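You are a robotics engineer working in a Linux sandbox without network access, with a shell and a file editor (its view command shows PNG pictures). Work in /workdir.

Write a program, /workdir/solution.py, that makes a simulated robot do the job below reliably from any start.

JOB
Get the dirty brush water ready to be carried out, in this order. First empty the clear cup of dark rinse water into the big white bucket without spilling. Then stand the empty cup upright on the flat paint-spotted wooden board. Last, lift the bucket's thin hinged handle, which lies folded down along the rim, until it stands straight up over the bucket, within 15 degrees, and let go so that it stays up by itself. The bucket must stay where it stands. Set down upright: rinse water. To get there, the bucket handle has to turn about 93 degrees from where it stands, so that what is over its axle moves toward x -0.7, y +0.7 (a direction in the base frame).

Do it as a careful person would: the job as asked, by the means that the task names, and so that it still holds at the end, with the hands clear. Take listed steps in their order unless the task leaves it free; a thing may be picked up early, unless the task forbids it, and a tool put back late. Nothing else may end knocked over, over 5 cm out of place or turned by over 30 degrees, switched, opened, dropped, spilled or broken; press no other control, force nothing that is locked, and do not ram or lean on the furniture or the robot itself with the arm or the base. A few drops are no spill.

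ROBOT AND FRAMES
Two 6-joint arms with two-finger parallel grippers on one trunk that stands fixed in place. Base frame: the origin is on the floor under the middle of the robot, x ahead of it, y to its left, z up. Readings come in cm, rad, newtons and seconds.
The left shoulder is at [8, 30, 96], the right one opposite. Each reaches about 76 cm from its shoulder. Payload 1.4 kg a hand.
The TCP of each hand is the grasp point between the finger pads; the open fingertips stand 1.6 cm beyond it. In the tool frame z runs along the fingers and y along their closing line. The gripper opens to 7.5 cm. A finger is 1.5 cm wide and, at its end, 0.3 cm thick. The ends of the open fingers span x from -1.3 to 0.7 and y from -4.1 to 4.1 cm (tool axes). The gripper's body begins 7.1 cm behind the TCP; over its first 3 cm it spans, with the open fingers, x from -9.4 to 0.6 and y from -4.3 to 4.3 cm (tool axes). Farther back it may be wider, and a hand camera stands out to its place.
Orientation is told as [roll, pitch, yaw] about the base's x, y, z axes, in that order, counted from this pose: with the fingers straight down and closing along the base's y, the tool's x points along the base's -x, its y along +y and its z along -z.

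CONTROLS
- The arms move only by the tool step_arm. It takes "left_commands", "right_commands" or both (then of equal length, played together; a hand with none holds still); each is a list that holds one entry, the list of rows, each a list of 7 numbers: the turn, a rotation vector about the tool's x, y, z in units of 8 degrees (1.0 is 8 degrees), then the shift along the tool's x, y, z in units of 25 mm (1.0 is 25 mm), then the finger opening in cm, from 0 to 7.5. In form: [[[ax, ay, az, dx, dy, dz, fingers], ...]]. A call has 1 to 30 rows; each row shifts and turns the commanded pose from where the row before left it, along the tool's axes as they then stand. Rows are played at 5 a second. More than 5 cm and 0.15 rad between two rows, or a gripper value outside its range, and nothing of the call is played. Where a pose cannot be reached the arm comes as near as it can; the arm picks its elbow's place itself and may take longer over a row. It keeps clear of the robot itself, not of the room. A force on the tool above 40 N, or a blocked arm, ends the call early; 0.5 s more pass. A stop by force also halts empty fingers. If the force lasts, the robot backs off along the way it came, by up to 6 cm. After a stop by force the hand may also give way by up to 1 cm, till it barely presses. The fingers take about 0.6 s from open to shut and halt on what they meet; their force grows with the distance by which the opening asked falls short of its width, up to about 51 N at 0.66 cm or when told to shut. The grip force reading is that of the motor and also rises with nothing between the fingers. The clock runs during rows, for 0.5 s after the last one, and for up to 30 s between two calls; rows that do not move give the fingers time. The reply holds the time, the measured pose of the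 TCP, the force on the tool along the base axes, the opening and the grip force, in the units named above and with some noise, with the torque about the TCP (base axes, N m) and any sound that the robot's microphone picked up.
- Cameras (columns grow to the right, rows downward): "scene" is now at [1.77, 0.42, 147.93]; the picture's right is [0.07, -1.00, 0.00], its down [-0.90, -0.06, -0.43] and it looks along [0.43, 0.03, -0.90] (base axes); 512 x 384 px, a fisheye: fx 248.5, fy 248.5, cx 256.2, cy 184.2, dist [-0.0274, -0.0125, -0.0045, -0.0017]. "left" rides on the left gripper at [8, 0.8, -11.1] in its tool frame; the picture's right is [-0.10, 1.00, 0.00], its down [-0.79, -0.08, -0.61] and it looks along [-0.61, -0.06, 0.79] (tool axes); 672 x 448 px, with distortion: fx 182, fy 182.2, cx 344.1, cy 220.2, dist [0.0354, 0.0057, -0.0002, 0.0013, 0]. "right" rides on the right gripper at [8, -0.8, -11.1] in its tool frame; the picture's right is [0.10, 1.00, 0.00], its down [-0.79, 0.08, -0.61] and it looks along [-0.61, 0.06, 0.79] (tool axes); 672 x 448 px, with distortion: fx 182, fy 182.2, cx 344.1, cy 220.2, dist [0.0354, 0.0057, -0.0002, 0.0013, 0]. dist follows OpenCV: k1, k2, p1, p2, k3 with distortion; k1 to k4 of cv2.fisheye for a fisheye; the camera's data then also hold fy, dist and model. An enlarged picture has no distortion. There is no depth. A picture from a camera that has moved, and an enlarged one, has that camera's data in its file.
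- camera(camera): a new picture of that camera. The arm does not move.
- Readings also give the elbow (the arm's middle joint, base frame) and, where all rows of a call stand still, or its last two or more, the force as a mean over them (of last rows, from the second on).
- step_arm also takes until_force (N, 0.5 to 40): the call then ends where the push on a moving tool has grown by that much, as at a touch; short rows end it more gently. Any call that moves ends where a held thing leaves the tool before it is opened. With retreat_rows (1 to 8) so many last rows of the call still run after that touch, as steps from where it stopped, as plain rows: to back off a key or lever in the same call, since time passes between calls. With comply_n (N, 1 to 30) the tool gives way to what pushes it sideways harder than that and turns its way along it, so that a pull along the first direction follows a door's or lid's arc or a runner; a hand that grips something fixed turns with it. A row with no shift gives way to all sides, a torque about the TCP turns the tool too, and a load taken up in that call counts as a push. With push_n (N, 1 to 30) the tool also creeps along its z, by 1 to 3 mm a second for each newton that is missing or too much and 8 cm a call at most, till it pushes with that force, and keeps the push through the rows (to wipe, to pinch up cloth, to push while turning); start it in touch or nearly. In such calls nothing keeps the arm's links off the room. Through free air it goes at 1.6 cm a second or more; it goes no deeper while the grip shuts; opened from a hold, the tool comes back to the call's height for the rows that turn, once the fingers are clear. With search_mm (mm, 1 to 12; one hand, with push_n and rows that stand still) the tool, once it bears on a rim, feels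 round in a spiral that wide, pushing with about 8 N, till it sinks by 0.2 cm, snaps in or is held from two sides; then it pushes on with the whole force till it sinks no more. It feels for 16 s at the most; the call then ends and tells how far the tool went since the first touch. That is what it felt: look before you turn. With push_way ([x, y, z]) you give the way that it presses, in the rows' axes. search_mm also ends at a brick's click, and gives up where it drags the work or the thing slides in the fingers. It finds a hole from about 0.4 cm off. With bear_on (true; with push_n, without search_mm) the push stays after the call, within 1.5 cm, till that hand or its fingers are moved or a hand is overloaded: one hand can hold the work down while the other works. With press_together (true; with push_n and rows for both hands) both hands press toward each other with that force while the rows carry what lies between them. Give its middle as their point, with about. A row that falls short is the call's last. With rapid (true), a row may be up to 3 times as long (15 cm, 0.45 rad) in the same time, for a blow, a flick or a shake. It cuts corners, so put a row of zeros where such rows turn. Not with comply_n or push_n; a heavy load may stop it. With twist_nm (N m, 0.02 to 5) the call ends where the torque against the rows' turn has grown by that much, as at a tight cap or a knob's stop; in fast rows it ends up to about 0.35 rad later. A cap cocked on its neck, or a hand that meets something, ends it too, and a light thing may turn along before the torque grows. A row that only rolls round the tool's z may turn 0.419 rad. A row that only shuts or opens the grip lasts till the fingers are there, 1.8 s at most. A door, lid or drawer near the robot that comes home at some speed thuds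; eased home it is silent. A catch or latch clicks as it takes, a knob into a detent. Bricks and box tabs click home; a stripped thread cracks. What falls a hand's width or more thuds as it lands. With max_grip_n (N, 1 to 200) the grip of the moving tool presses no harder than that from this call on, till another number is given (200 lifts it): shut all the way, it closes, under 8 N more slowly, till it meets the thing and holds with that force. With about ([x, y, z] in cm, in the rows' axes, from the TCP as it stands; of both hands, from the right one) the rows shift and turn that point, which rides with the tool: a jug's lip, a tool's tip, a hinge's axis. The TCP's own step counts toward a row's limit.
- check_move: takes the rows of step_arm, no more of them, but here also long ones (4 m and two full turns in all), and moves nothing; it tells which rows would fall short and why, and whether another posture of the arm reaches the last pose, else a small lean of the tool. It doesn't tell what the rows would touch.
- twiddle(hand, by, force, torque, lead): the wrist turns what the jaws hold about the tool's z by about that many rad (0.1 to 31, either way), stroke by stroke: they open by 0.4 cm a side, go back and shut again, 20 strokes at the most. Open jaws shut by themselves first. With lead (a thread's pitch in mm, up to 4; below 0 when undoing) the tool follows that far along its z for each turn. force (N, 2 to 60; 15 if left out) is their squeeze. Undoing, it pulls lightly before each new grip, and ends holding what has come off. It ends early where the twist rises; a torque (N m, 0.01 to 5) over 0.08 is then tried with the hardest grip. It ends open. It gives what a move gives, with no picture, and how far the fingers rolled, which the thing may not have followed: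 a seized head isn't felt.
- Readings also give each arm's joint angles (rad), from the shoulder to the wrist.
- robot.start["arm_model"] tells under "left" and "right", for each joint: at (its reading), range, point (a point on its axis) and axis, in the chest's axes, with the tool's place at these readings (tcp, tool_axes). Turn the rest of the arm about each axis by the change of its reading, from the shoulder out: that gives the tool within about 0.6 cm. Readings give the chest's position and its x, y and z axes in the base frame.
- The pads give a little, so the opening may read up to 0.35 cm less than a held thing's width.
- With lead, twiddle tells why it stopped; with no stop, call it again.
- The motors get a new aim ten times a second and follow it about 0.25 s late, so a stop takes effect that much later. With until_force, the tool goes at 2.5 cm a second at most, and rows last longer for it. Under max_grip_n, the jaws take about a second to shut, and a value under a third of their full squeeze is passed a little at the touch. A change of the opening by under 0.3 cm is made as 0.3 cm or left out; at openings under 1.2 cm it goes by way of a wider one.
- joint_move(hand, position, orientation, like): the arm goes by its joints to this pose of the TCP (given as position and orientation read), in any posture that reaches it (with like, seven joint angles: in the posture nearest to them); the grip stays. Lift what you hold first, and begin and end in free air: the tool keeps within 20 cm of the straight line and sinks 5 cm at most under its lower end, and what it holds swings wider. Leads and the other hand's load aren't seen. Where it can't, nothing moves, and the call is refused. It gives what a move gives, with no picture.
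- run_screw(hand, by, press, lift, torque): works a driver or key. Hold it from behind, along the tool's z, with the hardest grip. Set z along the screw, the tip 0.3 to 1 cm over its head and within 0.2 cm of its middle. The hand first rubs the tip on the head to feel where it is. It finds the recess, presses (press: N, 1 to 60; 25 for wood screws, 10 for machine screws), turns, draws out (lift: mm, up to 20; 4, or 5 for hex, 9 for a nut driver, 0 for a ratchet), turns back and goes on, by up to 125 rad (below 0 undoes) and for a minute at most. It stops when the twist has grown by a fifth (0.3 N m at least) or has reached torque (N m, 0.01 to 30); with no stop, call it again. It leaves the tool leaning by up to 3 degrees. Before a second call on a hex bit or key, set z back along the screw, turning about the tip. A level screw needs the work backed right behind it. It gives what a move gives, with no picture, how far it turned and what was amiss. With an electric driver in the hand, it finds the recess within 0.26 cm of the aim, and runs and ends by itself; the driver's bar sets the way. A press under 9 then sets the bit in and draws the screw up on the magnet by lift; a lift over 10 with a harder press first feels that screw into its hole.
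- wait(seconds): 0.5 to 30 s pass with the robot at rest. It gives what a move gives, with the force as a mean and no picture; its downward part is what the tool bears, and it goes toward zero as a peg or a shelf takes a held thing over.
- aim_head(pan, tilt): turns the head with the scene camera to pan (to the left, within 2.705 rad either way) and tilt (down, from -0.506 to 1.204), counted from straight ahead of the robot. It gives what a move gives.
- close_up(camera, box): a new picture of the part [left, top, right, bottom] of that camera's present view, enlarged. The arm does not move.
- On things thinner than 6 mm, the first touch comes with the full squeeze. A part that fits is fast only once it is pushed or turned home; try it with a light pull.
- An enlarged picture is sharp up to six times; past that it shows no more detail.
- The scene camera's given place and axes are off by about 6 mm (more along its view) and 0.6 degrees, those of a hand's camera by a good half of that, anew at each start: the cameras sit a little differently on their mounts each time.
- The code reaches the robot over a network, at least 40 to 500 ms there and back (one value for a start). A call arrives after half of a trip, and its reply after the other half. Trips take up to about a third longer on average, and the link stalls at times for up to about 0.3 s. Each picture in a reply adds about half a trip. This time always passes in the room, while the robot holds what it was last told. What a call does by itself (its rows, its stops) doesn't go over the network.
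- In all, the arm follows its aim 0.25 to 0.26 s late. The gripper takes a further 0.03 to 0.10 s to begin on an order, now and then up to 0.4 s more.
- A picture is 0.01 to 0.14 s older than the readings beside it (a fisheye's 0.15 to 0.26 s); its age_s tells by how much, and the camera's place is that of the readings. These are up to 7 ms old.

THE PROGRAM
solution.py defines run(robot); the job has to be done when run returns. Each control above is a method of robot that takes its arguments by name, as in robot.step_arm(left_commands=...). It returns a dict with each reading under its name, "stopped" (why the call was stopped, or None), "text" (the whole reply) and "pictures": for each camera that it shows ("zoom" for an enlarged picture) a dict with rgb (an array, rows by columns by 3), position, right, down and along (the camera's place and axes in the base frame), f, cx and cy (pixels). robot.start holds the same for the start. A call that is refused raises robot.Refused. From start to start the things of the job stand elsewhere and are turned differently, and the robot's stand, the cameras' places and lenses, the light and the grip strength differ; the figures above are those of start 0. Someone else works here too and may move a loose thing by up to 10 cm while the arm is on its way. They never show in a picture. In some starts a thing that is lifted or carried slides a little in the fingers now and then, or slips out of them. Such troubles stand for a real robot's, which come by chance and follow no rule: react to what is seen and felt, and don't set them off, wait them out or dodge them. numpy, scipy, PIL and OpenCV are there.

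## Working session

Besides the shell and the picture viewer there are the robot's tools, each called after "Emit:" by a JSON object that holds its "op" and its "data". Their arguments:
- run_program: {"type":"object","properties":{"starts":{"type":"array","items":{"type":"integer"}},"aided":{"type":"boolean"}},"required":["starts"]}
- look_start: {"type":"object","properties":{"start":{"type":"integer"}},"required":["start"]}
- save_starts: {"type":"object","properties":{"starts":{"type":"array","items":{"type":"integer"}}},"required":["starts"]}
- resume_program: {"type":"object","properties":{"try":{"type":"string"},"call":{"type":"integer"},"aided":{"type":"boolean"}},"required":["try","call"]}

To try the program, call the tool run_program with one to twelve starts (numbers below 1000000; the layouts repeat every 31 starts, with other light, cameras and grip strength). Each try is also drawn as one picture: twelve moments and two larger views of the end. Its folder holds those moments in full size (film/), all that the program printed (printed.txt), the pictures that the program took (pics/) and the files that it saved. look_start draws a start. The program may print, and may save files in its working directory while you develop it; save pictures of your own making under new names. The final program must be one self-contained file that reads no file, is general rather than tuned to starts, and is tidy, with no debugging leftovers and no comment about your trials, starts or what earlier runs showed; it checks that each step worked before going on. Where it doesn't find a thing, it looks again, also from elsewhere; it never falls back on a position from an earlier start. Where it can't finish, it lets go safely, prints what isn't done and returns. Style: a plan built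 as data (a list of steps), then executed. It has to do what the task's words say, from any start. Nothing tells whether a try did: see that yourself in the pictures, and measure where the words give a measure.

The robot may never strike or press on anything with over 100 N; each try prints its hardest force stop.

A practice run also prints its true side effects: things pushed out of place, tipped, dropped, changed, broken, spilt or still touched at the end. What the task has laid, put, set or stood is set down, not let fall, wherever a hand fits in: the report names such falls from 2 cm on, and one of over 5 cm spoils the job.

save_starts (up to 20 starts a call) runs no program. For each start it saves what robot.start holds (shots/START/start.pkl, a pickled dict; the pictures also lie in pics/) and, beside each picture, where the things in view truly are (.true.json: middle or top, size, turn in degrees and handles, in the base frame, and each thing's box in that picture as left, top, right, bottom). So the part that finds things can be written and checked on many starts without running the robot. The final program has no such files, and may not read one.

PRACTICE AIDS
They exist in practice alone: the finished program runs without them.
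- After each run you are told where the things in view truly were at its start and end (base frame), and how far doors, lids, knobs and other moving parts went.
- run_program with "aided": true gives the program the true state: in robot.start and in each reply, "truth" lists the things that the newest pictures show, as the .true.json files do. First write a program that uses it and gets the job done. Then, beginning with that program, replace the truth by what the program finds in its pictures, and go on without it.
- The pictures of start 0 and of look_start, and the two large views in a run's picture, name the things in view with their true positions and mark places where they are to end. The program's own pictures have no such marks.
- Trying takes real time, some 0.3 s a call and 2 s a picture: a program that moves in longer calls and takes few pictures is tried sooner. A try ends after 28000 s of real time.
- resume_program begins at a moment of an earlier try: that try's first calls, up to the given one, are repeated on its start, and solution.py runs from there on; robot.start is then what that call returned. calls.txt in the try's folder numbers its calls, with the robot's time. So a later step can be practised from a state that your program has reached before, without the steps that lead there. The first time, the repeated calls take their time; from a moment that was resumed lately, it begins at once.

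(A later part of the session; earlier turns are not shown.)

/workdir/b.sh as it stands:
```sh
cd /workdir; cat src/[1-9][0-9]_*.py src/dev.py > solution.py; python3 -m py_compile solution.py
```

Emit:
{"op": "run_program", "data": {"starts": [115,116,117,118,119,120,121,122,123,124,125,126]}}

```text
start 115: the program ran to its end; ended at 146 s after 135 calls; force stops 0; side effects: none; picture: runs/027_start115/film.png
truly, at the start (base frame, cm): rinse water cup middle [46.1, -37.9, 81.0], turned -32.0 degrees; bucket middle [55.0, -3.0, 89.2], turned 45.0 degrees; drying board middle [51.0, 23.0, 76.3], turned 0.0 degrees; bucket handle middle [64.4, -12.4, 99.8], turned to 93.0 degrees (shut 93.0, open -93.0); used paper towel middle [47.5, -56.0, 76.4], its own corners [[56.8, -52.1, 76.9], [40.2, -49.5, 76.0], [38.3, -60.1, 76.4], [54.8, -62.6, 76.3]], 100% lying open; single doorway tile middle [68.0, 32.5, 78.9], turned -90.0 degrees; grey floor tile middle [68.0, 24.0, 76.4], turned -85.0 degrees; palette lid middle [57.9, -40.3, 76.9], turned -90.0 degrees; fine paint brush middle [63.8, -56.0, 76.3], turned 86.0 degrees; coiled steel cable middle [45.3, -87.0, 105.7]; overhead camera middle [59.6, -39.0, 102.7], turned to -35.0 degrees (shut -35.0, open 35.0); primed floor tile middle [76.5, 32.0, 76.4], turned -89.0 degrees; bare floor tile middle [76.5, 24.0, 76.3], turned -93.0 degrees; corner doorway tile middle [66.5, -44.2, 78.9], turned 160.0 degrees; castle grey paint bottle middle [69.5, -64.5, 81.2], turned -150.0 degrees; red basecoat brush middle [76.5, 41.8, 76.4], turned 5.0 degrees
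truly, at the end (base frame, cm): rinse water cup middle [51.5, 22.6, 81.6], turned -11.0 degrees; bucket middle [55.0, -3.0, 89.2], turned 45.0 degrees; drying board middle [51.0, 23.0, 76.3], turned 0.0 degrees; bucket handle middle [55.1, -3.2, 113.8], turned to 0.9 degrees (shut 93.0, open -93.0); overhead camera middle [59.6, -39.0, 102.7], turned to -35.0 degrees (shut -35.0, open 35.0); used paper towel middle [47.5, -56.0, 76.4], its own corners [[56.8, -52.1, 76.9], [40.2, -49.5, 76.0], [38.3, -60.1, 76.4], [54.8, -62.6, 76.3]], 100% lying open; palette lid middle [57.9, -40.3, 76.9], turned -90.0 degrees; coiled steel cable middle [45.3, -87.0, 105.7]
truly, parts that move: bucket handle turns from 93 (shut) to -93 (open) degrees: 93 at the start, 0.9 to 93 on the way, 0.9 at the end; overhead camera turns from -35 (shut) to 35 (open) degrees: -35 at the start, -35 to -35 on the way, -35 at the end; overhead camera record key slides from 0 (shut) to 2 (open) mm: -0 at the start, -0 to -0 on the way, -0 at the end

start 116: the program ran to its end; ended at 157 s after 133 calls; force stops 0; side effects: none; picture: runs/027_start116/film.png
truly, at the start (base frame, cm): rinse water cup middle [47.0, -35.0, 81.0], turned -69.0 degrees; bucket middle [55.0, 2.0, 89.2], turned 45.0 degrees; drying board middle [51.0, 28.0, 76.3], turned 0.0 degrees; bucket handle middle [64.4, -7.4, 99.8], turned to 93.0 degrees (shut 93.0, open -93.0); used paper towel middle [47.5, -51.0, 76.4], its own corners [[56.8, -47.1, 76.9], [40.2, -44.5, 76.0], [38.3, -55.1, 76.4], [54.8, -57.6, 76.3]], 100% lying open; grey floor tile middle [68.0, 29.0, 76.4], turned -85.0 degrees; single doorway tile middle [68.0, 37.5, 78.9], turned -90.0 degrees; fine paint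 brush middle [63.8, -51.0, 76.3], turned 86.0 degrees; palette lid middle [57.9, -35.3, 76.9], turned -90.0 degrees; coiled steel cable middle [45.3, -82.0, 105.7]; overhead camera middle [59.6, -34.0, 102.7], turned to -35.0 degrees (shut -35.0, open 35.0); castle grey paint bottle middle [69.5, -59.5, 81.2], turned -150.0 degrees; bare floor tile middle [76.5, 29.0, 76.3], turned -93.0 degrees; corner doorway tile middle [66.5, -39.2, 78.9], turned 160.0 degrees; primed floor tile middle [76.5, 37.0, 76.4], turned -89.0 degrees
truly, at the end (base frame, cm): rinse water cup middle [50.7, 27.9, 81.6], turned -61.0 degrees; bucket middle [55.0, 2.0, 89.2], turned 45.0 degrees; drying board middle [51.0, 28.0, 76.3], turned 0.0 degrees; bucket handle middle [55.1, 1.8, 113.8], turned to 0.9 degrees (shut 93.0, open -93.0); used paper towel middle [47.5, -51.0, 76.4], its own corners [[56.8, -47.1, 76.9], [40.2, -44.5, 76.0], [38.3, -55.1, 76.4], [54.8, -57.6, 76.3]], 100% lying open; overhead camera middle [59.6, -34.0, 102.7], turned to -35.0 degrees (shut -35.0, open 35.0); coiled steel cable middle [45.3, -82.0, 105.7]; palette lid middle [57.9, -35.3, 76.9], turned -90.0 degrees; fine paint brush middle [63.8, -51.0, 76.3], turned 86.0 degrees
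truly, parts that move: bucket handle turns from 93 (shut) to -93 (open) degrees: 93 at the start, 0.9 to 93 on the way, 0.9 at the end; overhead camera turns from -35 (shut) to 35 (open) degrees: -35 at the start, -35 to -35 on the way, -35 at the end; overhead camera record key slides from 0 (shut) to 2 (open) mm: -0 at the start, -0 to -0 on the way, -0 at the end

start 117: the program ran to its end; ended at 155 s after 134 calls; force stops 0; side effects: none; picture: runs/027_start117/film.png
truly, at the start (base frame, cm): rinse water cup middle [55.3, -31.0, 81.0], turned -54.0 degrees; bucket middle [55.0, -3.0, 89.2], turned 45.0 degrees; drying board middle [51.0, 23.0, 76.3], turned 0.0 degrees; bucket handle middle [64.4, -12.4, 99.8], turned to 93.0 degrees (shut 93.0, open -93.0); used paper towel middle [47.5, -56.0, 76.4], its own corners [[56.8, -52.1, 76.9], [40.2, -49.5, 76.0], [38.3, -60.1, 76.4], [54.8, -62.6, 76.3]], 100% lying open; single doorway tile middle [68.0, 32.5, 78.9], turned -90.0 degrees; grey floor tile middle [68.0, 24.0, 76.4], turned -85.0 degrees; palette lid middle [57.9, -40.3, 76.9], turned -90.0 degrees; fine paint brush middle [63.8, -56.0, 76.3], turned 86.0 degrees; overhead camera middle [59.6, -39.0, 102.7], turned to -35.0 degrees (shut -35.0, open 35.0); coiled steel cable middle [45.3, -87.0, 105.7]; primed floor tile middle [76.5, 32.0, 76.4], turned -89.0 degrees; bare floor tile middle [76.5, 24.0, 76.3], turned -93.0 degrees; corner doorway tile middle [66.5, -44.2, 78.9], turned 160.0 degrees; castle grey paint bottle cap middle [69.5, -64.5, 87.5], turned -150.0 degrees; castle grey paint bottle middle [69.5, -64.5, 81.2], turned -150.0 degrees
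truly, at the end (base frame, cm): rinse water cup middle [51.0, 23.1, 81.6], turned -41.0 degrees; bucket middle [55.0, -3.0, 89.2], turned 45.0 degrees; drying board middle [51.0, 23.0, 76.3], turned 0.0 degrees; bucket handle middle [54.9, -2.9, 113.8], turned to -0.9 degrees (shut 93.0, open -93.0); overhead camera middle [59.6, -39.0, 102.7], turned to -35.0 degrees (shut -35.0, open 35.0); used paper towel middle [47.5, -56.0, 76.4], its own corners [[56.8, -52.1, 76.9], [40.2, -49.5, 76.0], [38.3, -60.1, 76.4], [54.8, -62.6, 76.3]], 100% lying open; palette lid middle [57.9, -40.3, 76.9], turned -90.0 degrees; coiled steel cable middle [45.3, -87.0, 105.7]
truly, parts that move: bucket handle turns from 93 (shut) to -93 (open) degrees: 93 at the start, -0.9 to 93 on the way, -0.9 at the end; overhead camera turns from -35 (shut) to 35 (open) degrees: -35 at the start, -35 to -35 on the way, -35 at the end; overhead camera record key slides from 0 (shut) to 2 (open) mm: -0 at the start, -0 to -0 on the way, -0 at the end

start 118: the program ran to its end; ended at 158 s after 148 calls; force stops 0; side effects: none; picture: runs/027_start118/film.png
truly, at the start (base frame, cm): rinse water cup middle [48.8, -35.0, 81.0], turned -11.0 degrees; bucket middle [55.0, -3.0, 89.2], turned 45.0 degrees; drying board middle [51.0, 23.0, 76.3], turned 0.0 degrees; bucket handle middle [64.4, -12.4, 99.8], turned to 93.0 degrees (shut 93.0, open -93.0); used paper towel middle [47.5, -56.0, 76.4], its own corners [[56.8, -52.1, 76.9], [40.2, -49.5, 76.0], [38.3, -60.1, 76.4], [54.8, -62.6, 76.3]], 100% lying open; single doorway tile middle [68.0, 32.5, 78.9], turned -90.0 degrees; grey floor tile middle [68.0, 24.0, 76.4], turned -85.0 degrees; palette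 lid middle [57.9, -40.3, 76.9], turned -90.0 degrees; fine paint brush middle [63.8, -56.0, 76.3], turned 86.0 degrees; overhead camera middle [59.6, -39.0, 102.7], turned to -35.0 degrees (shut -35.0, open 35.0); coiled steel cable middle [45.3, -87.0, 105.7]; primed floor tile middle [76.5, 32.0, 76.4], turned -89.0 degrees; bare floor tile middle [76.5, 24.0, 76.3], turned -93.0 degrees; corner doorway tile middle [66.5, -44.2, 78.9], turned 160.0 degrees; castle grey paint bottle cap middle [69.5, -64.5, 87.5], turned -150.0 degrees; castle grey paint bottle middle [69.5, -64.5, 81.2], turned -150.0 degrees
truly, at the end (base frame, cm): rinse water cup middle [51.5, 23.1, 81.6], turned 17.0 degrees; bucket middle [55.0, -3.0, 89.2], turned 45.0 degrees; drying board middle [51.0, 23.0, 76.3], turned 0.0 degrees; bucket handle middle [54.9, -2.9, 113.8], turned to -0.7 degrees (shut 93.0, open -93.0); overhead camera middle [59.6, -39.0, 102.7], turned to -35.0 degrees (shut -35.0, open 35.0); used paper towel middle [47.5, -56.0, 76.4], its own corners [[56.8, -52.1, 76.9], [40.2, -49.5, 76.0], [38.3, -60.1, 76.4], [54.8, -62.6, 76.3]], 100% lying open; palette lid middle [57.9, -40.3, 76.9], turned -90.0 degrees; coiled steel cable middle [45.3, -87.0, 105.7]; fine paint brush middle [63.8, -56.0, 76.3], turned 86.0 degrees
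truly, parts that move: bucket handle turns from 93 (shut) to -93 (open) degrees: 93 at the start, -0.7 to 93 on the way, -0.7 at the end; overhead camera turns from -35 (shut) to 35 (open) degrees: -35 at the start, -35 to -35 on the way, -35 at the end; overhead camera record key slides from 0 (shut) to 2 (open) mm: -0 at the start, -0 to -0 on the way, -0 at the end

start 119: the program ran to its end; ended at 121 s after 96 calls; force stops 0; side effects: none; picture: runs/027_start119/film.png
truly, at the start (base frame, cm): rinse water cup middle [51.6, -30.3, 81.0], turned -125.0 degrees; bucket middle [50.0, -3.0, 89.2], turned 45.0 degrees; drying board middle [46.0, 23.0, 76.3], turned 0.0 degrees; bucket handle middle [59.4, -12.4, 99.8], turned to 93.0 degrees (shut 93.0, open -93.0); used paper towel middle [42.5, -56.0, 76.4], its own corners [[51.8, -52.1, 76.9], [35.2, -49.5, 76.0], [33.3, -60.1, 76.4], [49.8, -62.6, 76.3]], 100% lying open; single doorway tile middle [63.0, 32.5, 78.9], turned -90.0 degrees; grey floor tile middle [63.0, 24.0, 76.4], turned -85.0 degrees; palette lid middle [52.9, -40.3, 76.9], turned -90.0 degrees; fine paint brush middle [58.8, -56.0, 76.3], turned 86.0 degrees; overhead camera middle [54.6, -39.0, 102.7], turned to -35.0 degrees (shut -35.0, open 35.0); primed floor tile middle [71.5, 32.0, 76.4], turned -89.0 degrees; bare floor tile middle [71.5, 24.0, 76.3], turned -93.0 degrees; corner doorway tile middle [61.5, -44.2, 78.9], turned 160.0 degrees; castle grey paint bottle cap middle [64.5, -64.5, 87.5], turned -150.0 degrees; castle grey paint bottle middle [64.5, -64.5, 81.2], turned -150.0 degrees; earth stone paint bottle cap middle [77.8, 11.4, 87.0], turned -98.0 degrees
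truly, at the end (base frame, cm): rinse water cup middle [39.3, 11.1, 81.0], turned -141.0 degrees; bucket middle [50.0, -3.0, 89.2], turned 45.0 degrees; drying board middle [46.0, 23.0, 76.3], turned 0.0 degrees; bucket handle middle [59.4, -12.4, 99.8], turned to 93.0 degrees (shut 93.0, open -93.0); overhead camera middle [54.6, -39.0, 102.7], turned to -35.0 degrees (shut -35.0, open 35.0); used paper towel middle [42.5, -56.0, 76.4], its own corners [[51.8, -52.1, 76.9], [35.2, -49.5, 76.0], [33.3, -60.1, 76.4], [49.8, -62.6, 76.3]], 100% lying open; palette lid middle [52.9, -40.3, 76.9], turned -90.0 degrees; corner doorway tile middle [61.5, -44.2, 78.9], turned 160.0 degrees; fine paint brush middle [58.8, -56.0, 76.3], turned 86.0 degrees; coiled steel cable middle [40.3, -87.0, 105.7]; castle grey paint bottle cap middle [64.5, -64.5, 87.5], turned -150.0 degrees
truly, parts that move: bucket handle turns from 93 (shut) to -93 (open) degrees: 93 at the start, 93 to 93 on the way, 93 at the end; overhead camera turns from -35 (shut) to 35 (open) degrees: -35 at the start, -35 to -35 on the way, -35 at the end; overhead camera record key slides from 0 (shut) to 2 (open) mm: -0 at the start, -0 to -0 on the way, -0 at the end
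pass the cup to the left hand: the right arm doesn't reach that far
withdraw: the right arm doesn't reach that far
pass the cup to the left hand: the right hand can't get at the cup
withdraw: the right arm doesn't reach that far
pass the cup to the left hand: the right hand can't get at the cup
withdraw: the right arm doesn't reach that far
pass the cup to the left hand: the right hand can't get at the cup
withdraw: the right arm doesn't reach that far
let go: the right arm doesn't reach that far
Not done: pass the cup to the left hand; stand the cup on the board; raise the bucket's handle

start 120: the program ran to its end; ended at 154 s after 135 calls; force stops 0; side effects: none; picture: runs/027_start120/film.png
truly, at the start (base frame, cm): rinse water cup middle [46.2, -26.4, 81.0], turned -3.0 degrees; bucket middle [60.0, 2.0, 89.2], turned 45.0 degrees; drying board middle [56.0, 28.0, 76.3], turned 0.0 degrees; bucket handle middle [69.4, -7.4, 99.8], turned to 93.0 degrees (shut 93.0, open -93.0); palette lid middle [62.9, -35.3, 76.9], turned -90.0 degrees; used paper towel middle [52.5, -51.0, 76.4], its own corners [[61.8, -47.1, 76.9], [45.2, -44.5, 76.0], [43.3, -55.1, 76.4], [59.8, -57.6, 76.3]], 100% lying open; overhead camera middle [64.6, -34.0, 102.7], turned to -35.0 degrees (shut -35.0, open 35.0); corner doorway tile middle [71.5, -39.2, 78.9], turned 160.0 degrees; grey floor tile middle [73.0, 29.0, 76.4], turned -85.0 degrees; single doorway tile middle [73.0, 37.5, 78.9], turned -90.0 degrees; fine paint brush middle [68.8, -51.0, 76.3], turned 86.0 degrees; bare floor tile middle [81.5, 29.0, 76.3], turned -93.0 degrees; primed floor tile middle [81.5, 37.0, 76.4], turned -89.0 degrees
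truly, at the end (base frame, cm): rinse water cup middle [57.4, 27.6, 81.6], turned 19.0 degrees; bucket middle [60.0, 2.0, 89.2], turned 45.0 degrees; drying board middle [57.0, 28.0, 76.3], turned 0.0 degrees; bucket handle middle [59.8, 2.2, 113.8], turned to -1.1 degrees (shut 93.0, open -93.0); used paper towel middle [52.5, -51.0, 76.4], its own corners [[61.8, -47.1, 76.9], [45.2, -44.5, 76.0], [43.3, -55.1, 76.4], [59.8, -57.6, 76.3]], 100% lying open; overhead camera middle [64.6, -34.0, 102.7], turned to -35.0 degrees (shut -35.0, open 35.0); coiled steel cable middle [50.3, -82.0, 105.7]; palette lid middle [62.9, -35.3, 76.9], turned -90.0 degrees
truly, parts that move: bucket handle turns from 93 (shut) to -93 (open) degrees: 93 at the start, -1.1 to 93 on the way, -1.1 at the end; overhead camera turns from -35 (shut) to 35 (open) degrees: -35 at the start, -35 to -35 on the way, -35 at the end; overhead camera record key slides from 0 (shut) to 2 (open) mm: -0 at the start, -0 to -0 on the way, -0 at the end

start 121: the program ran to its end; ended at 87 s after 94 calls; force stops 0; side effects: none; picture: runs/027_start121/film.png
truly, at the start (base frame, cm): rinse water cup middle [41.5, -35.3, 81.0], turned -174.0 degrees; bucket middle [50.0, -3.0, 89.2], turned 45.0 degrees; drying board middle [46.0, 23.0, 76.3], turned 0.0 degrees; bucket handle middle [59.4, -12.4, 99.8], turned to 93.0 degrees (shut 93.0, open -93.0); palette lid middle [52.9, -40.3, 76.9], turned -90.0 degrees; single doorway tile middle [63.0, 32.5, 78.9], turned -90.0 degrees; grey floor tile middle [63.0, 24.0, 76.4], turned -85.0 degrees; used paper towel middle [42.5, -56.0, 76.4], its own corners [[51.8, -52.1, 76.9], [35.2, -49.5, 76.0], [33.3, -60.1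, 76.4], [49.8, -62.6, 76.3]], 100% lying open; fine paint brush middle [58.8, -56.0, 76.3], turned 86.0 degrees; primed floor tile middle [71.5, 32.0, 76.4], turned -89.0 degrees; bare floor tile middle [71.5, 24.0, 76.3], turned -93.0 degrees; red basecoat brush middle [71.5, 41.8, 76.4], turned 5.0 degrees; castle grey paint bottle cap middle [64.5, -64.5, 87.5], turned -150.0 degrees; brown paint pot lid middle [81.5, 33.8, 79.9], turned -90.0 degrees; black ink pot lid middle [81.5, 25.0, 79.9], turned -90.0 degrees; castle grey paint bottle middle [64.5, -64.5, 81.2], turned -150.0 degrees
truly, at the end (base frame, cm): rinse water cup middle [42.5, 10.9, 81.0], turned -166.0 degrees; bucket middle [50.0, -3.0, 89.2], turned 45.0 degrees; drying board middle [46.0, 23.0, 76.3], turned 0.0 degrees; bucket handle middle [59.4, -12.4, 99.8], turned to 93.0 degrees (shut 93.0, open -93.0); overhead camera middle [54.6, -39.0, 102.7], turned to -35.0 degrees (shut -35.0, open 35.0); used paper towel middle [42.5, -56.0, 76.4], its own corners [[51.8, -52.1, 76.9], [35.2, -49.5, 76.0], [33.3, -60.1, 76.4], [49.8, -62.6, 76.3]], 100% lying open; palette lid middle [52.9, -40.3, 76.9], turned -90.0 degrees; corner doorway tile middle [61.5, -44.2, 78.9], turned 160.0 degrees; fine paint brush middle [58.8, -56.0, 76.3], turned 86.0 degrees; coiled steel cable middle [40.3, -87.0, 105.7]; single doorway tile middle [63.0, 32.5, 78.9], turned -90.0 degrees; castle grey paint bottle cap middle [64.5, -64.5, 87.5], turned -150.0 degrees
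truly, parts that move: bucket handle turns from 93 (shut) to -93 (open) degrees: 93 at the start, 93 to 93 on the way, 93 at the end; overhead camera turns from -35 (shut) to 35 (open) degrees: -35 at the start, -35 to -35 on the way, -35 at the end; overhead camera record key slides from 0 (shut) to 2 (open) mm: -0 at the start, -0 to -0 on the way, -0 at the end
pass the cup to the left hand: the right arm doesn't reach that far
withdraw: the right arm doesn't reach that far
pass the cup to the left hand: the right hand can't get at the cup
withdraw: the right arm doesn't reach that far
pass the cup to the left hand: the right hand can't get at the cup
withdraw: the right arm doesn't reach that far
pass the cup to the left hand: the right hand can't get at the cup
withdraw: the right arm doesn't reach that far
Not done: pass the cup to the left hand; stand the cup on the board; raise the bucket's handle

start 122: the program ran to its end; ended at 255 s after 158 calls; force stops 0; side effects: none; picture: runs/027_start122/film.png
truly, at the start (base frame, cm): rinse water cup middle [45.6, -35.6, 81.0], turned 176.0 degrees; bucket middle [55.0, -3.0, 89.2], turned 45.0 degrees; drying board middle [51.0, 23.0, 76.3], turned 0.0 degrees; used paper towel middle [47.5, -56.0, 76.4], its own corners [[56.8, -52.1, 76.9], [40.2, -49.5, 76.0], [38.3, -60.1, 76.4], [54.8, -62.6, 76.3]], 100% lying open; single doorway tile middle [68.0, 32.5, 78.9], turned -90.0 degrees; grey floor tile middle [68.0, 24.0, 76.4], turned -85.0 degrees; palette lid middle [57.9, -40.3, 76.9], turned -90.0 degrees; fine paint brush middle [63.8, -56.0, 76.3], turned 86.0 degrees; coiled steel cable middle [45.3, -87.0, 105.7]; overhead camera middle [59.6, -39.0, 102.7],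 turned to -35.0 degrees (shut -35.0, open 35.0); primed floor tile middle [76.5, 32.0, 76.4], turned -89.0 degrees; bare floor tile middle [76.5, 24.0, 76.3], turned -93.0 degrees; corner doorway tile middle [66.5, -44.2, 78.9], turned 160.0 degrees; castle grey paint bottle middle [69.5, -64.5, 81.2], turned -150.0 degrees; red basecoat brush middle [76.5, 41.8, 76.4], turned 5.0 degrees
truly, at the end (base frame, cm): rinse water cup middle [50.7, 22.4, 81.6], turned -159.0 degrees; bucket middle [55.0, -3.0, 89.2], turned 45.0 degrees; drying board middle [51.0, 23.0, 76.3], turned 0.0 degrees; bucket handle middle [55.1, -3.1, 113.8], turned to 0.7 degrees (shut 93.0, open -93.0); overhead camera middle [59.6, -39.0, 102.7], turned to -35.0 degrees (shut -35.0, open 35.0); used paper towel middle [47.5, -56.0, 76.4], its own corners [[56.8, -52.1, 76.9], [40.2, -49.5, 76.0], [38.3, -60.1, 76.4], [54.8, -62.6, 76.3]], 100% lying open; palette lid middle [57.9, -40.3, 76.9], turned -90.0 degrees; coiled steel cable middle [45.3, -87.0, 105.7]
truly, parts that move: overhead camera turns from -35 (shut) to 35 (open) degrees: -35 at the start, -35 to -35 on the way, -35 at the end; bucket handle turns from 93 (shut) to -93 (open) degrees: 93 at the start, -2.8 to 93 on the way, 0.7 at the end; overhead camera record key slides from 0 (shut) to 2 (open) mm: -0 at the start, -0 to -0 on the way, -0 at the end
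stand the cup on the board: the cup has moved

start 123: the program ran to its end; ended at 169 s after 160 calls; force stops 0; side effects: none; picture: runs/027_start123/film.png
truly, at the start (base frame, cm): rinse water cup middle [47.8, -30.6, 81.0], turned -75.0 degrees; bucket middle [55.0, -3.0, 89.2], turned 45.0 degrees; drying board middle [51.0, 23.0, 76.3], turned 0.0 degrees; bucket handle middle [64.4, -12.4, 99.8], turned to 93.0 degrees (shut 93.0, open -93.0); used paper towel middle [47.5, -56.0, 76.4], its own corners [[56.8, -52.1, 76.9], [40.2, -49.5, 76.0], [38.3, -60.1, 76.4], [54.8, -62.6, 76.3]], 100% lying open; single doorway tile middle [68.0, 32.5, 78.9], turned -90.0 degrees; grey floor tile middle [68.0, 24.0, 76.4], turned -85.0 degrees; palette lid middle [57.9, -40.3, 76.9], turned -90.0 degrees; fine paint brush middle [63.8, -56.0, 76.3], turned 86.0 degrees; overhead camera middle [59.6, -39.0, 102.7], turned to -35.0 degrees (shut -35.0, open 35.0); coiled steel cable middle [45.3, -87.0, 105.7]; primed floor tile middle [76.5, 32.0, 76.4], turned -89.0 degrees; corner doorway tile middle [66.5, -44.2, 78.9], turned 160.0 degrees; bare floor tile middle [76.5, 24.0, 76.3], turned -93.0 degrees; castle grey paint bottle middle [69.5, -64.5, 81.2], turned -150.0 degrees; red basecoat brush middle [76.5, 41.8, 76.4], turned 5.0 degrees
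truly, at the end (base frame, cm): rinse water cup middle [50.4, 23.2, 81.6], turned -46.0 degrees; bucket middle [55.0, -3.0, 89.2], turned 45.0 degrees; drying board middle [51.0, 23.0, 76.3], turned 0.0 degrees; bucket handle middle [55.0, -3.0, 113.8], turned to -0.3 degrees (shut 93.0, open -93.0); overhead camera middle [59.6, -39.0, 102.7], turned to -35.0 degrees (shut -35.0, open 35.0); used paper towel middle [47.5, -56.0, 76.4], its own corners [[56.8, -52.1, 76.9], [40.2, -49.5, 76.0], [38.3, -60.1, 76.4], [54.8, -62.6, 76.3]], 100% lying open; palette lid middle [57.9, -40.3, 76.9], turned -90.0 degrees; fine paint brush middle [63.8, -56.0, 76.3], turned 86.0 degrees; coiled steel cable middle [45.3, -87.0, 105.7]; corner doorway tile middle [66.5, -44.2, 78.9], turned 160.0 degrees
truly, parts that move: bucket handle turns from 93 (shut) to -93 (open) degrees: 93 at the start, -0.3 to 93 on the way, -0.3 at the end; overhead camera turns from -35 (shut) to 35 (open) degrees: -35 at the start, -35 to -35 on the way, -35 at the end; overhead camera record key slides from 0 (shut) to 2 (open) mm: -0 at the start, -0 to -0 on the way, -0 at the end
stand the cup on the board: the cup has moved

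start 124: the program ran to its end; ended at 166 s after 136 calls; force stops 0; side effects: none; picture: runs/027_start124/film.png
truly, at the start (base frame, cm): rinse water cup middle [54.4, -31.5, 81.0], turned -99.0 degrees; bucket middle [60.0, 2.0, 89.2], turned 45.0 degrees; drying board middle [56.0, 28.0, 76.3], turned 0.0 degrees; bucket handle middle [69.4, -7.4, 99.8], turned to 93.0 degrees (shut 93.0, open -93.0); used paper towel middle [52.5, -51.0, 76.4], its own corners [[61.8, -47.1, 76.9], [45.2, -44.5, 76.0], [43.3, -55.1, 76.4], [59.8, -57.6, 76.3]], 100% lying open; grey floor tile middle [73.0, 29.0, 76.4], turned -85.0 degrees; single doorway tile middle [73.0, 37.5, 78.9], turned -90.0 degrees; coiled steel cable middle [50.3, -82.0, 105.7]; palette lid middle [62.9, -35.3, 76.9], turned -90.0 degrees; fine paint brush middle [68.8, -51.0, 76.3], turned 86.0 degrees; overhead camera middle [64.6, -34.0, 102.7], turned to -35.0 degrees (shut -35.0, open 35.0); castle grey paint bottle cap middle [74.5, -59.5, 87.5], turned -150.0 degrees; bare floor tile middle [81.5, 29.0, 76.3], turned -93.0 degrees; castle grey paint bottle middle [74.5, -59.5, 81.2], turned -150.0 degrees; corner doorway tile middle [71.5, -39.2, 78.9], turned 160.0 degrees; primed floor tile middle [81.5, 37.0, 76.4], turned -89.0 degrees
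truly, at the end (base frame, cm): rinse water cup middle [55.9, 27.4, 81.6], turned -80.0 degrees; bucket middle [60.0, 2.0, 89.2], turned 45.0 degrees; drying board middle [56.0, 28.0, 76.3], turned 0.0 degrees; bucket handle middle [60.1, 1.9, 113.8], turned to 0.8 degrees (shut 93.0, open -93.0); used paper towel middle [52.5, -51.0, 76.4], its own corners [[61.8, -47.1, 76.9], [45.2, -44.5, 76.0], [43.3, -55.1, 76.4], [59.8, -57.6, 76.3]], 100% lying open; overhead camera middle [64.6, -34.0, 102.7], turned to -35.0 degrees (shut -35.0, open 35.0); coiled steel cable middle [50.3, -82.0, 105.7]
truly, parts that move: bucket handle turns from 93 (shut) to -93 (open) degrees: 93 at the start, 0.8 to 93 on the way, 0.8 at the end; overhead camera turns from -35 (shut) to 35 (open) degrees: -35 at the start, -35 to -35 on the way, -35 at the end; overhead camera record key slides from 0 (shut) to 2 (open) mm: -0 at the start, -0 to -0 on the way, -0 at the end

start 125: the program ran to its end; ended at 174 s after 132 calls; force stops 0; side effects: none; picture: runs/027_start125/film.png
truly, at the start (base frame, cm): rinse water cup middle [45.1, -33.0, 81.0], turned 122.0 degrees; bucket middle [55.0, 2.0, 89.2], turned 45.0 degrees; drying board middle [51.0, 28.0, 76.3], turned 0.0 degrees; bucket handle middle [64.4, -7.4, 99.8], turned to 93.0 degrees (shut 93.0, open -93.0); palette lid middle [57.9, -35.3, 76.9], turned -90.0 degrees; overhead camera middle [59.6, -34.0, 102.7], turned to -35.0 degrees (shut -35.0, open 35.0); used paper towel middle [47.5, -51.0, 76.4], its own corners [[56.8, -47.1, 76.9], [40.2, -44.5, 76.0], [38.3, -55.1, 76.4], [54.8, -57.6, 76.3]], 100% lying open; corner doorway tile middle [66.5, -39.2, 78.9], turned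 160.0 degrees; grey floor tile middle [68.0, 29.0, 76.4], turned -85.0 degrees; single doorway tile middle [68.0, 37.5, 78.9], turned -90.0 degrees; fine paint brush middle [63.8, -51.0, 76.3], turned 86.0 degrees; bare floor tile middle [76.5, 29.0, 76.3], turned -93.0 degrees; primed floor tile middle [76.5, 37.0, 76.4], turned -89.0 degrees; castle grey paint bottle cap middle [69.5, -59.5, 87.5], turned -150.0 degrees; castle grey paint bottle middle [69.5, -59.5, 81.2], turned -150.0 degrees
truly, at the end (base frame, cm): rinse water cup middle [50.9, 27.8, 81.6], turned 138.0 degrees; bucket middle [55.0, 2.0, 89.2], turned 45.0 degrees; drying board middle [51.0, 28.0, 76.3], turned 0.0 degrees; bucket handle middle [54.8, 2.2, 113.8], turned to -1.2 degrees (shut 93.0, open -93.0); used paper towel middle [47.5, -51.0, 76.4], its own corners [[56.8, -47.1, 76.9], [40.2, -44.5, 76.0], [38.3, -55.1, 76.4], [54.8, -57.6, 76.3]], 100% lying open; overhead camera middle [59.6, -34.0, 102.7], turned to -35.0 degrees (shut -35.0, open 35.0); coiled steel cable middle [45.3, -82.0, 105.7]; palette lid middle [57.9, -35.3, 76.9], turned -90.0 degrees; fine paint brush middle [63.8, -51.0, 76.3], turned 86.0 degrees
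truly, parts that move: bucket handle turns from 93 (shut) to -93 (open) degrees: 93 at the start, -1.2 to 93 on the way, -1.2 at the end; overhead camera turns from -35 (shut) to 35 (open) degrees: -35 at the start, -35 to -35 on the way, -35 at the end; overhead camera record key slides from 0 (shut) to 2 (open) mm: -0 at the start, -0 to -0 on the way, -0 at the end

start 126: the program ran to its end; ended at 152 s after 144 calls; force stops 0; side effects: none; picture: runs/027_start126/film.png
truly, at the start (base frame, cm): rinse water cup middle [52.2, -29.2, 81.0], turned 153.0 degrees; bucket middle [55.0, -3.0, 89.2], turned 45.0 degrees; drying board middle [51.0, 23.0, 76.3], turned 0.0 degrees; bucket handle middle [64.4, -12.4, 99.8], turned to 93.0 degrees (shut 93.0, open -93.0); used paper towel middle [47.5, -56.0, 76.4], its own corners [[56.8, -52.1, 76.9], [40.2, -49.5, 76.0], [38.3, -60.1, 76.4], [54.8, -62.6, 76.3]], 100% lying open; single doorway tile middle [68.0, 32.5, 78.9], turned -90.0 degrees; grey floor tile middle [68.0, 24.0, 76.4], turned -85.0 degrees; palette lid middle [57.9, -40.3, 76.9], turned -90.0 degrees; fine paint brush middle [63.8, -56.0, 76.3], turned 86.0 degrees; overhead camera middle [59.6, -39.0, 102.7], turned to -35.0 degrees (shut -35.0, open 35.0); coiled steel cable middle [45.3, -87.0, 105.7]; primed floor tile middle [76.5, 32.0, 76.4], turned -89.0 degrees; bare floor tile middle [76.5, 24.0, 76.3], turned -93.0 degrees; corner doorway tile middle [66.5, -44.2, 78.9], turned 160.0 degrees; castle grey paint bottle cap middle [69.5, -64.5, 87.5], turned -150.0 degrees; castle grey paint bottle middle [69.5, -64.5, 81.2], turned -150.0 degrees
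truly, at the end (base frame, cm): rinse water cup middle [51.4, 22.4, 81.6], turned 147.0 degrees; bucket middle [55.0, -3.0, 89.2], turned 45.0 degrees; drying board middle [51.0, 23.0, 76.3], turned 0.0 degrees; bucket handle middle [54.9, -2.9, 113.8], turned to -0.5 degrees (shut 93.0, open -93.0); overhead camera middle [59.6, -39.0, 102.7], turned to -35.0 degrees (shut -35.0, open 35.0); used paper towel middle [47.5, -56.0, 76.4], its own corners [[56.8, -52.1, 76.9], [40.2, -49.5, 76.0], [38.3, -60.1, 76.4], [54.8, -62.6, 76.3]], 100% lying open; palette lid middle [57.9, -40.3, 76.9], turned -90.0 degrees; coiled steel cable middle [45.3, -87.0, 105.7]
truly, parts that move: bucket handle turns from 93 (shut) to -93 (open) degrees: 93 at the start, -0.5 to 93 on the way, -0.5 at the end; overhead camera turns from -35 (shut) to 35 (open) degrees: -35 at the start, -35 to -35 on the way, -35 at the end; overhead camera record key slides from 0 (shut) to 2 (open) mm: -0 at the start, -0 to -0 on the way, -0 at the end
```

```bash
cd /workdir && sh b.sh; cat s.sh d.sh
```

```text
# s.sh run: short summary per start
for d in $(ls -d /workdir/runs/$1* | sort -V); do echo "## $(basename $d)"; sed 's/ q \[[^]]*\] */ /; s/  */ /g; s/\[ /[/g' $d/dbg.txt | grep -E "${2:-FAILED|CRASH|TEXT|Error|relay|see_water|see_board|see_handle|radius|shut|top}" | cut -c1-200; done
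# d.sh run [pattern]: the log without joint angles
f=$(ls -d /workdir/runs/$1* | tail -1); sed 's/ q \[[^]]*\] */ /; s/  */ /g; s/\[ /[/g' $f/dbg.txt | grep -E "${2:-.}" | cut -c1-220
```

Emit:
{"op": "run_program", "data": {"starts": [119,121], "aided": true}}

```text
start 119: the program ran to its end; ended at 124 s after 100 calls; force stops 0; side effects: none; picture: runs/028_start119/film.png
truly, at the start (base frame, cm): rinse water cup middle [51.6, -30.3, 81.0], turned -125.0 degrees; bucket middle [50.0, -3.0, 89.2], turned 45.0 degrees; drying board middle [46.0, 23.0, 76.3], turned 0.0 degrees; bucket handle middle [59.4, -12.4, 99.8], turned to 93.0 degrees (shut 93.0, open -93.0); used paper towel middle [42.5, -56.0, 76.4], its own corners [[51.8, -52.1, 76.9], [35.2, -49.5, 76.0], [33.3, -60.1, 76.4], [49.8, -62.6, 76.3]], 100% lying open; single doorway tile middle [63.0, 32.5, 78.9], turned -90.0 degrees; grey floor tile middle [63.0, 24.0, 76.4], turned -85.0 degrees; palette lid middle [52.9, -40.3, 76.9], turned -90.0 degrees; fine paint brush middle [58.8, -56.0, 76.3], turned 86.0 degrees; overhead camera middle [54.6, -39.0, 102.7], turned to -35.0 degrees (shut -35.0, open 35.0); primed floor tile middle [71.5, 32.0, 76.4], turned -89.0 degrees; bare floor tile middle [71.5, 24.0, 76.3], turned -93.0 degrees; corner doorway tile middle [61.5, -44.2, 78.9], turned 160.0 degrees; castle grey paint bottle cap middle [64.5, -64.5, 87.5], turned -150.0 degrees; castle grey paint bottle middle [64.5, -64.5, 81.2], turned -150.0 degrees; earth stone paint bottle cap middle [77.8, 11.4, 87.0], turned -98.0 degrees
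truly, at the end (base frame, cm): rinse water cup middle [40.9, 11.0, 81.0], turned -141.0 degrees; bucket middle [50.0, -3.0, 89.2], turned 45.0 degrees; drying board middle [46.0, 23.0, 76.3], turned 0.0 degrees; bucket handle middle [59.4, -12.4, 99.8], turned to 93.0 degrees (shut 93.0, open -93.0); overhead camera middle [54.6, -39.0, 102.7], turned to -35.0 degrees (shut -35.0, open 35.0); used paper towel middle [42.5, -56.0, 76.4], its own corners [[51.8, -52.1, 76.9], [35.2, -49.5, 76.0], [33.3, -60.1, 76.4], [49.8, -62.6, 76.3]], 100% lying open; palette lid middle [52.9, -40.3, 76.9], turned -90.0 degrees; corner doorway tile middle [61.5, -44.2, 78.9], turned 160.0 degrees; fine paint brush middle [58.8, -56.0, 76.3], turned 86.0 degrees; coiled steel cable middle [40.3, -87.0, 105.7]; castle grey paint bottle cap middle [64.5, -64.5, 87.5], turned -150.0 degrees
truly, parts that move: bucket handle turns from 93 (shut) to -93 (open) degrees: 93 at the start, 93 to 93 on the way, 93 at the end; overhead camera turns from -35 (shut) to 35 (open) degrees: -35 at the start, -35 to -35 on the way, -35 at the end; overhead camera record key slides from 0 (shut) to 2 (open) mm: -0 at the start, -0 to -0 on the way, -0 at the end
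pass the cup to the left hand: the right arm doesn't reach that far
withdraw: the right arm doesn't reach that far
pass the cup to the left hand: the right hand can't get at the cup
withdraw: the right arm doesn't reach that far
pass the cup to the left hand: the right hand can't get at the cup
withdraw: the right arm doesn't reach that far
pass the cup to the left hand: the right hand can't get at the cup
withdraw: the right arm doesn't reach that far
Not done: pass the cup to the left hand; stand the cup on the board; raise the bucket's handle

start 121: the program ran to its end; ended at 84 s after 92 calls; force stops 0; side effects: none; picture: runs/028_start121/film.png
truly, at the start (base frame, cm): rinse water cup middle [41.5, -35.3, 81.0], turned -174.0 degrees; bucket middle [50.0, -3.0, 89.2], turned 45.0 degrees; drying board middle [46.0, 23.0, 76.3], turned 0.0 degrees; bucket handle middle [59.4, -12.4, 99.8], turned to 93.0 degrees (shut 93.0, open -93.0); palette lid middle [52.9, -40.3, 76.9], turned -90.0 degrees; single doorway tile middle [63.0, 32.5, 78.9], turned -90.0 degrees; grey floor tile middle [63.0, 24.0, 76.4], turned -85.0 degrees; used paper towel middle [42.5, -56.0, 76.4], its own corners [[51.8, -52.1, 76.9], [35.2, -49.5, 76.0], [33.3, -60.1, 76.4], [49.8, -62.6, 76.3]], 100% lying open; fine paint brush middle [58.8, -56.0, 76.3], turned 86.0 degrees; primed floor tile middle [71.5, 32.0, 76.4], turned -89.0 degrees; bare floor tile middle [71.5, 24.0, 76.3], turned -93.0 degrees; red basecoat brush middle [71.5, 41.8, 76.4], turned 5.0 degrees; castle grey paint bottle cap middle [64.5, -64.5, 87.5], turned -150.0 degrees; brown paint pot lid middle [81.5, 33.8, 79.9], turned -90.0 degrees; black ink pot lid middle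 [81.5, 25.0, 79.9], turned -90.0 degrees; castle grey paint bottle middle [64.5, -64.5, 81.2], turned -150.0 degrees
truly, at the end (base frame, cm): rinse water cup middle [41.9, 10.7, 81.0], turned -166.0 degrees; bucket middle [50.0, -3.0, 89.2], turned 45.0 degrees; drying board middle [46.0, 23.0, 76.3], turned 0.0 degrees; bucket handle middle [59.4, -12.4, 99.8], turned to 93.0 degrees (shut 93.0, open -93.0); overhead camera middle [54.6, -39.0, 102.7], turned to -35.0 degrees (shut -35.0, open 35.0); used paper towel middle [42.5, -56.0, 76.4], its own corners [[51.8, -52.1, 76.9], [35.2, -49.5, 76.0], [33.3, -60.1, 76.4], [49.8, -62.6, 76.3]], 100% lying open; palette lid middle [52.9, -40.3, 76.9], turned -90.0 degrees; corner doorway tile middle [61.5, -44.2, 78.9], turned 160.0 degrees; fine paint brush middle [58.8, -56.0, 76.3], turned 86.0 degrees; coiled steel cable middle [40.3, -87.0, 105.7]; castle grey paint bottle cap middle [64.5, -64.5, 87.5], turned -150.0 degrees; single doorway tile middle [63.0, 32.5, 78.9], turned -90.0 degrees
truly, parts that move: bucket handle turns from 93 (shut) to -93 (open) degrees: 93 at the start, 93 to 93 on the way, 93 at the end; overhead camera turns from -35 (shut) to 35 (open) degrees: -35 at the start, -35 to -35 on the way, -35 at the end; overhead camera record key slides from 0 (shut) to 2 (open) mm: -0 at the start, -0 to -0 on the way, -0 at the end
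pass the cup to the left hand: the right arm doesn't reach that far
withdraw: the right arm doesn't reach that far
pass the cup to the left hand: the right hand can't get at the cup
withdraw: the right arm doesn't reach that far
pass the cup to the left hand: the right hand can't get at the cup
pass the cup to the left hand: the right hand can't get at the cup
Not done: pass the cup to the left hand; stand the cup on the board; raise the bucket's handle
```

```bash
cd /workdir && for s in 119 121; do grep relay runs/028_start$s/dbg.txt | head -1; sed -n '/== carry_to_relay/,$p' runs/028_start$s/dbg.txt | sed 's/  */ /g; s/\[ /[/g' | grep -v see_cup | head -32 | cut -c1-260; echo; done; sh s.sh 02[0-3] "relay \[" | paste - - | cut -c1-80
```

```text
[9 10s] relay [-12.  15.   0.] 4.06
[50 67s] == carry_to_relay right
[51 72s] r 19 p [32.27, 13.53, 91.61] F [-1.7, -8.9, -1.2] g 6.59 7.3 q [1.27 0.8 1.16 0.96 2.63 1.37] 
[52 74s] r 5 p [39.38, 11.87, 85.27] F [-3.7, -9.6, 0.8] g 6.59 6.9 q [1.13 0.89 1.28 0.56 2.6 1.14] 
[53 74s] held [1.09 -0.11 0.58] 6.59 [38.55 11.9 85.13]
[53 74s] == lower_cup right
[54 76s] r 1 p [39.48, 12.04, 85.05] F [0.8, 5.0, 0.8] g 6.59 6.7 q [1.13 0.89 1.28 0.55 2.6 1.14] 
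[55 77s] r 1 p [39.37, 11.89, 84.35] F [-1.8, -2.1, 1.6] g 6.59 6.7 q [1.13 0.9 1.3 0.53 2.6 1.14] 
[56 78s] r 1 p [39.37, 11.92, 83.7] F [-1.2, 0.2, 3.0] g 6.59 6.6 q [1.13 0.91 1.31 0.51 2.6 1.14] 
[57 79s] r 1 p [39.39, 11.91, 83.12] F [0.5, 0.7, -0.2] g 6.59 7.0 q [1.13 0.92 1.32 0.49 2.6 1.14] 
[58 80s] r 1 p [39.37, 11.85, 82.5] F [-1.4, 0.6, 1.3] g 6.59 6.6 q [1.13 0.93 1.33 0.47 2.6 1.14] 
[59 81s] r 1 p [39.37, 11.87, 82.02] F [-1.3, -0.9, 2.8] g 6.59 7.2 q [1.13 0.94 1.33 0.46 2.6 1.14] 
[60 82s] r 1 p [39.53, 11.88, 81.96] F [-2.1, -2.0, 3.6] g 6.62 6.9 q [1.13 0.94 1.33 0.44 2.6 1.13] 
[61 83s] r 1 p [39.85, 11.87, 81.9] F [-1.2, 0.6, 3.5] g 6.59 6.8 q [1.12 0.95 1.33 0.42 2.62 1.13] 
[62 84s] r 2 p [39.85, 11.89, 81.94] F [-0.9, -0.2, 2.7] g 6.59 6.7 q [1.12 0.95 1.33 0.42 2.62 1.13] 
[63 84s] held [0.76 -0.03 0.21] 6.59 [39.03 11.94 81.79]
[63 84s] == withdraw right
[64 86s] r 2 p [39.68, 12.01, 81.65] F [-0.6, -0.7, 1.8] g 7.49 0.0 q [1.13 0.95 1.33 0.43 2.61 1.13] 
[65 89s] r 9 p [32.33, 12.99, 82.24] F [0.7, -4.0, -1.5] g 7.49 0.0 q [1.27 0.95 1.26 0.78 2.63 1.41] 
[65 89s] TEXT right hand out of reach, approached as far as the arm can: row 9 (row 9: the arm would meet the robot's body; short by 0.8 cm and 0.0 rad)
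[66 90s] r 7 p [32.31, 12.87, 83.21] F [0.5, -0.8, -2.5] g 7.49 0.1 q [1.27 0.93 1.26 0.81 2.63 1.41] 
[66 90s] TEXT right hand out of reach, approached as far as the arm can: row 1 (row 1: the arm would meet the robot's body; short by 0.4 cm and 0.0 rad)
[67 91s] r 27 p [32.31, 12.88, 83.21] F [0.9, -0.1, -2.8] g 7.49 0.1 q [1.27 0.93 1.26 0.81 2.63 1.41] 
[67 91s] TEXT right hand out of reach, approached as far as the arm can: row 1 (row 1: the arm would meet the robot's body; short by 2.9 cm and 0.105 rad)
[67 91s] FAILED the right arm doesn't reach that far
[67 91s] == withdraw right
[68 92s] r 9 p [32.31, 12.89, 83.22] F [0.4, 0.8, -1.4] g 7.49 0.0 q [1.27 0.93 1.26 0.81 2.63 1.41] 
[68 92s] TEXT right hand out of reach, approached as far as the arm can: row 1 (row 1: the arm would meet the robot's body; short by 1.0 cm and 0.0 rad)
[69 93s] r 6 p [32.31, 12.9, 83.23] F [0.9, 0.3, -1.8] g 7.49 0.0 q [1.27 0.93 1.26 0.81 2.63 1.41] 
[69 93s] TEXT right hand out of reach, approached as far as the arm can: row 1 (row 1: the arm would meet the robot's body; short by 1.5 cm and 0.0 rad)
[70 94s] r 27 p [32.31, 12.9, 83.24] F [0.6, 0.1, -2.1] g 7.49 0.0 q [1.27 0.93 1.26 0.81 2.63 1.41] 
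[70 94s] TEXT right hand out of reach, approached as far as the arm can: row 1 (row 1: the arm would meet the robot's body; short by 2.6 cm and 0.105 rad)
[70 94s] FAILED the right arm doesn't reach that far

[9 9s] relay [-12.  15.   0.] 3.56
[47 48s] == carry_to_relay right
[48 53s] r 19 p [32.94, 12.52, 91.28] F [-1.6, -9.3, -1.0] g 6.63 6.3 q [1.24 0.79 1.17 0.97 2.58 1.34] 
[49 54s] r 5 p [40.19, 11.18, 85.16] F [-1.4, -3.0, 2.7] g 6.63 6.6 q [1.1 0.87 1.3 0.55 2.54 1.1 ] 
[50 55s] r 1 p [39.92, 11.2, 84.88] F [-0.4, 0.4, 2.1] g 6.63 6.4 q [1.1 0.87 1.3 0.55 2.55 1.11] 
[51 55s] held [-0.03 0.28 0.34] 6.63 [39.44 11.6 85.15]
[51 55s] == lower_cup right
[52 56s] r 1 p [39.9, 11.18, 84.21] F [-0.4, 1.2, 1.2] g 6.63 6.6 q [1.1 0.89 1.31 0.53 2.55 1.11] 
[53 57s] r 1 p [39.85, 11.19, 83.57] F [-0.4, -5.4, 0.7] g 6.63 6.3 q [1.1 0.9 1.31 0.52 2.55 1.11] 
[54 58s] r 1 p [39.89, 11.3, 82.92] F [-0.5, -1.0, 3.2] g 6.63 6.2 q [1.1 0.91 1.32 0.5 2.55 1.11] 
[55 58s] r 1 p [39.87, 11.26, 82.29] F [-0.7, -0.7, 1.4] g 6.63 6.2 q [1.1 0.92 1.32 0.49 2.55 1.11] 
[56 59s] r 1 p [39.85, 11.32, 81.54] F [0.0, -2.7, 1.8] g 6.63 6.7 q [1.1 0.94 1.32 0.47 2.55 1.12] 
[57 60s] r 1 p [39.9, 11.35, 81.14] F [-0.4, -0.7, 3.0] g 6.63 6.8 q [1.1 0.95 1.32 0.46 2.55 1.12] 
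[58 60s] r 1 p [40.2, 11.25, 81.1] F [-1.3, -3.8, 4.4] g 6.63 6.7 q [1.1 0.95 1.33 0.45 2.56 1.11] 
[59 61s] r 1 p [40.36, 11.5, 80.97] F [-0.3, -0.1, 5.7] g 6.63 6.0 q [1.1 0.96 1.33 0.42 2.57 1.11] 
[60 62s] r 2 p [40.38, 11.48, 81.02] F [1.3, 1.6, 3.2] g 6.63 6.5 q [1.1 0.96 1.33 0.42 2.57 1.11] 
[61 62s] held [1.18 -0.51 0.52] 6.63 [39.88 11.87 81.29]
[61 62s] == withdraw right
[62 64s] r 2 p [40.16, 11.57, 80.59] F [-0.5, -0.7, 1.8] g 7.5 0.0 q [1.1 0.96 1.33 0.43 2.56 1.11] 
[63 66s] r 9 p [32.33, 12.36, 81.73] F [-0.4, -6.7, -0.2] g 7.5 0.0 q [1.25 0.94 1.28 0.79 2.58 1.41] 
[63 66s] TEXT right hand out of reach, approached as far as the arm can: row 9 (row 9: the arm would meet the robot's body; short by 0.5 cm and 0.0 rad)
[64 67s] r 7 p [32.28, 12.23, 81.86] F [-0.4, -0.3, -1.6] g 7.5 0.1 q [1.25 0.94 1.28 0.8 2.58 1.41] 
[64 67s] TEXT right hand out of reach, approached as far as the arm can: row 1 (row 1: the arm would meet the robot's body; short by 1.2 cm and 0.0 rad)
[65 68s] r 27 p [32.28, 12.24, 81.87] F [0.8, 0.4, -2.4] g 7.5 0.0 q [1.25 0.94 1.28 0.8 2.58 1.41] 
[65 68s] TEXT right hand out of reach, approached as far as the arm can: row 1 (row 1: the arm would meet the robot's body; short by 2.7 cm and 0.122 rad)
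[65 68s] FAILED the right arm doesn't reach that far
[65 68s] == withdraw right
[66 68s] r 9 p [32.27, 12.25, 81.87] F [0.2, -0.1, -2.3] g 7.5 0.2 q [1.25 0.94 1.28 0.8 2.58 1.41] 
[66 68s] TEXT right hand out of reach, approached as far as the arm can: row 1 (row 1: the arm would meet the robot's body; short by 0.9 cm and 0.0 rad)
[67 69s] r 7 p [32.31, 12.32, 81.97] F [0.6, 0.3, -2.3] g 7.5 0.1 q [1.25 0.94 1.27 0.8 2.58 1.41] 
[67 69s] TEXT right hand out of reach, approached as far as the arm can: row 1 (row 1: the arm would meet the robot's body; short by 1.5 cm and 0.0 rad)
[68 70s] r 27 p [32.31, 12.33, 81.98] F [1.0, -0.2, -1.7] g 7.5 0.0 q [1.25 0.94 1.27 0.8 2.58 1.41] 
[68 70s] TEXT right hand out of reach, approached as far as the arm can: row 1 (row 1: the arm would meet the robot's body; short by 2.7 cm and 0.122 rad)

## 020_start1	[9 10s] relay [-12. 15. 0.] 3.26
## 020_start2	[9 10s] relay [-12. 15. 0.] 2.78
## 020_start3	[9 9s] relay [-12. 15. 0.] 2.76
## 020_start4	[9 10s] relay [-12. 15. 0.] 2.74
## 020_start5	[9 10s] relay [-12. 15. 0.] 2.74
## 020_start6	[9 9s] relay [-12. 15. 0.] 2.76
## 020_start7	[9 10s] relay [-12. 15. 0.] 2.76
## 020_start12	[9 10s] relay [-12. 15. 0.] 3.78
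## 021_start9	[9 10s] relay [-12. 15. 0.] 2.76
## 021_start10	[9 11s] relay [-12. 15. 0.] 3.06
## 021_start11	[9 9s] relay [-12. 16. 0.] 2.66
## 021_start14	[9 10s] relay [-12. 15. 0.] 2.89
## 021_start15	[9 9s] relay [-12. 15. 0.] 2.99
## 021_start16	[9 10s] relay [-12. 15. 0.] 2.93
## 021_start18	[9 9s] relay [-12. 16. 0.] 2.73
## 021_start19	[9 10s] relay [-12. 15. 0.] 2.74
## 021_start20	[9 9s] relay [-12. 15. 0.] 2.74
## 021_start21	[9 10s] relay [-12. 15. 0.] 3.0
## 021_start26	[9 9s] relay [-12. 16. 0.] 3.54
## 021_start27	[9 9s] relay [-12. 16. 0.] 3.11
## 022_start8	[9 9s] relay [-12. 15. 0.] 4.15
## 022_start14	[9 9s] relay [-12. 15. 0.] 2.63
## 022_start21	[9 10s] relay [-12. 15. 0.] 3.0
## 022_start22	[9 10s] relay [-12. 15. 0.] 2.77
## 022_start23	[9 9s] relay [-12. 15. 0.] 2.94
## 022_start24	[9 9s] relay [-12. 15. 0.] 3.04
## 022_start25	[9 9s] relay [-12. 15. 0.] 2.74
## 022_start28	[9 9s] relay [-12. 16. 0.] 3.46
## 022_start29	[9 9s] relay [-12. 15. 0.] 2.74
## 022_start30	[9 10s] relay [-12. 15. 0.] 2.76
## 023_start8	[9 9s] relay [-12. 16. 0.] 3.71
## 023_start21	[9 10s] relay [-12. 15. 0.] 3.01
## 023_start28	[9 9s] relay [-12. 16. 0.] 3.46
## 023_start29	[9 9s] relay [-12. 15. 0.] 2.74
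```

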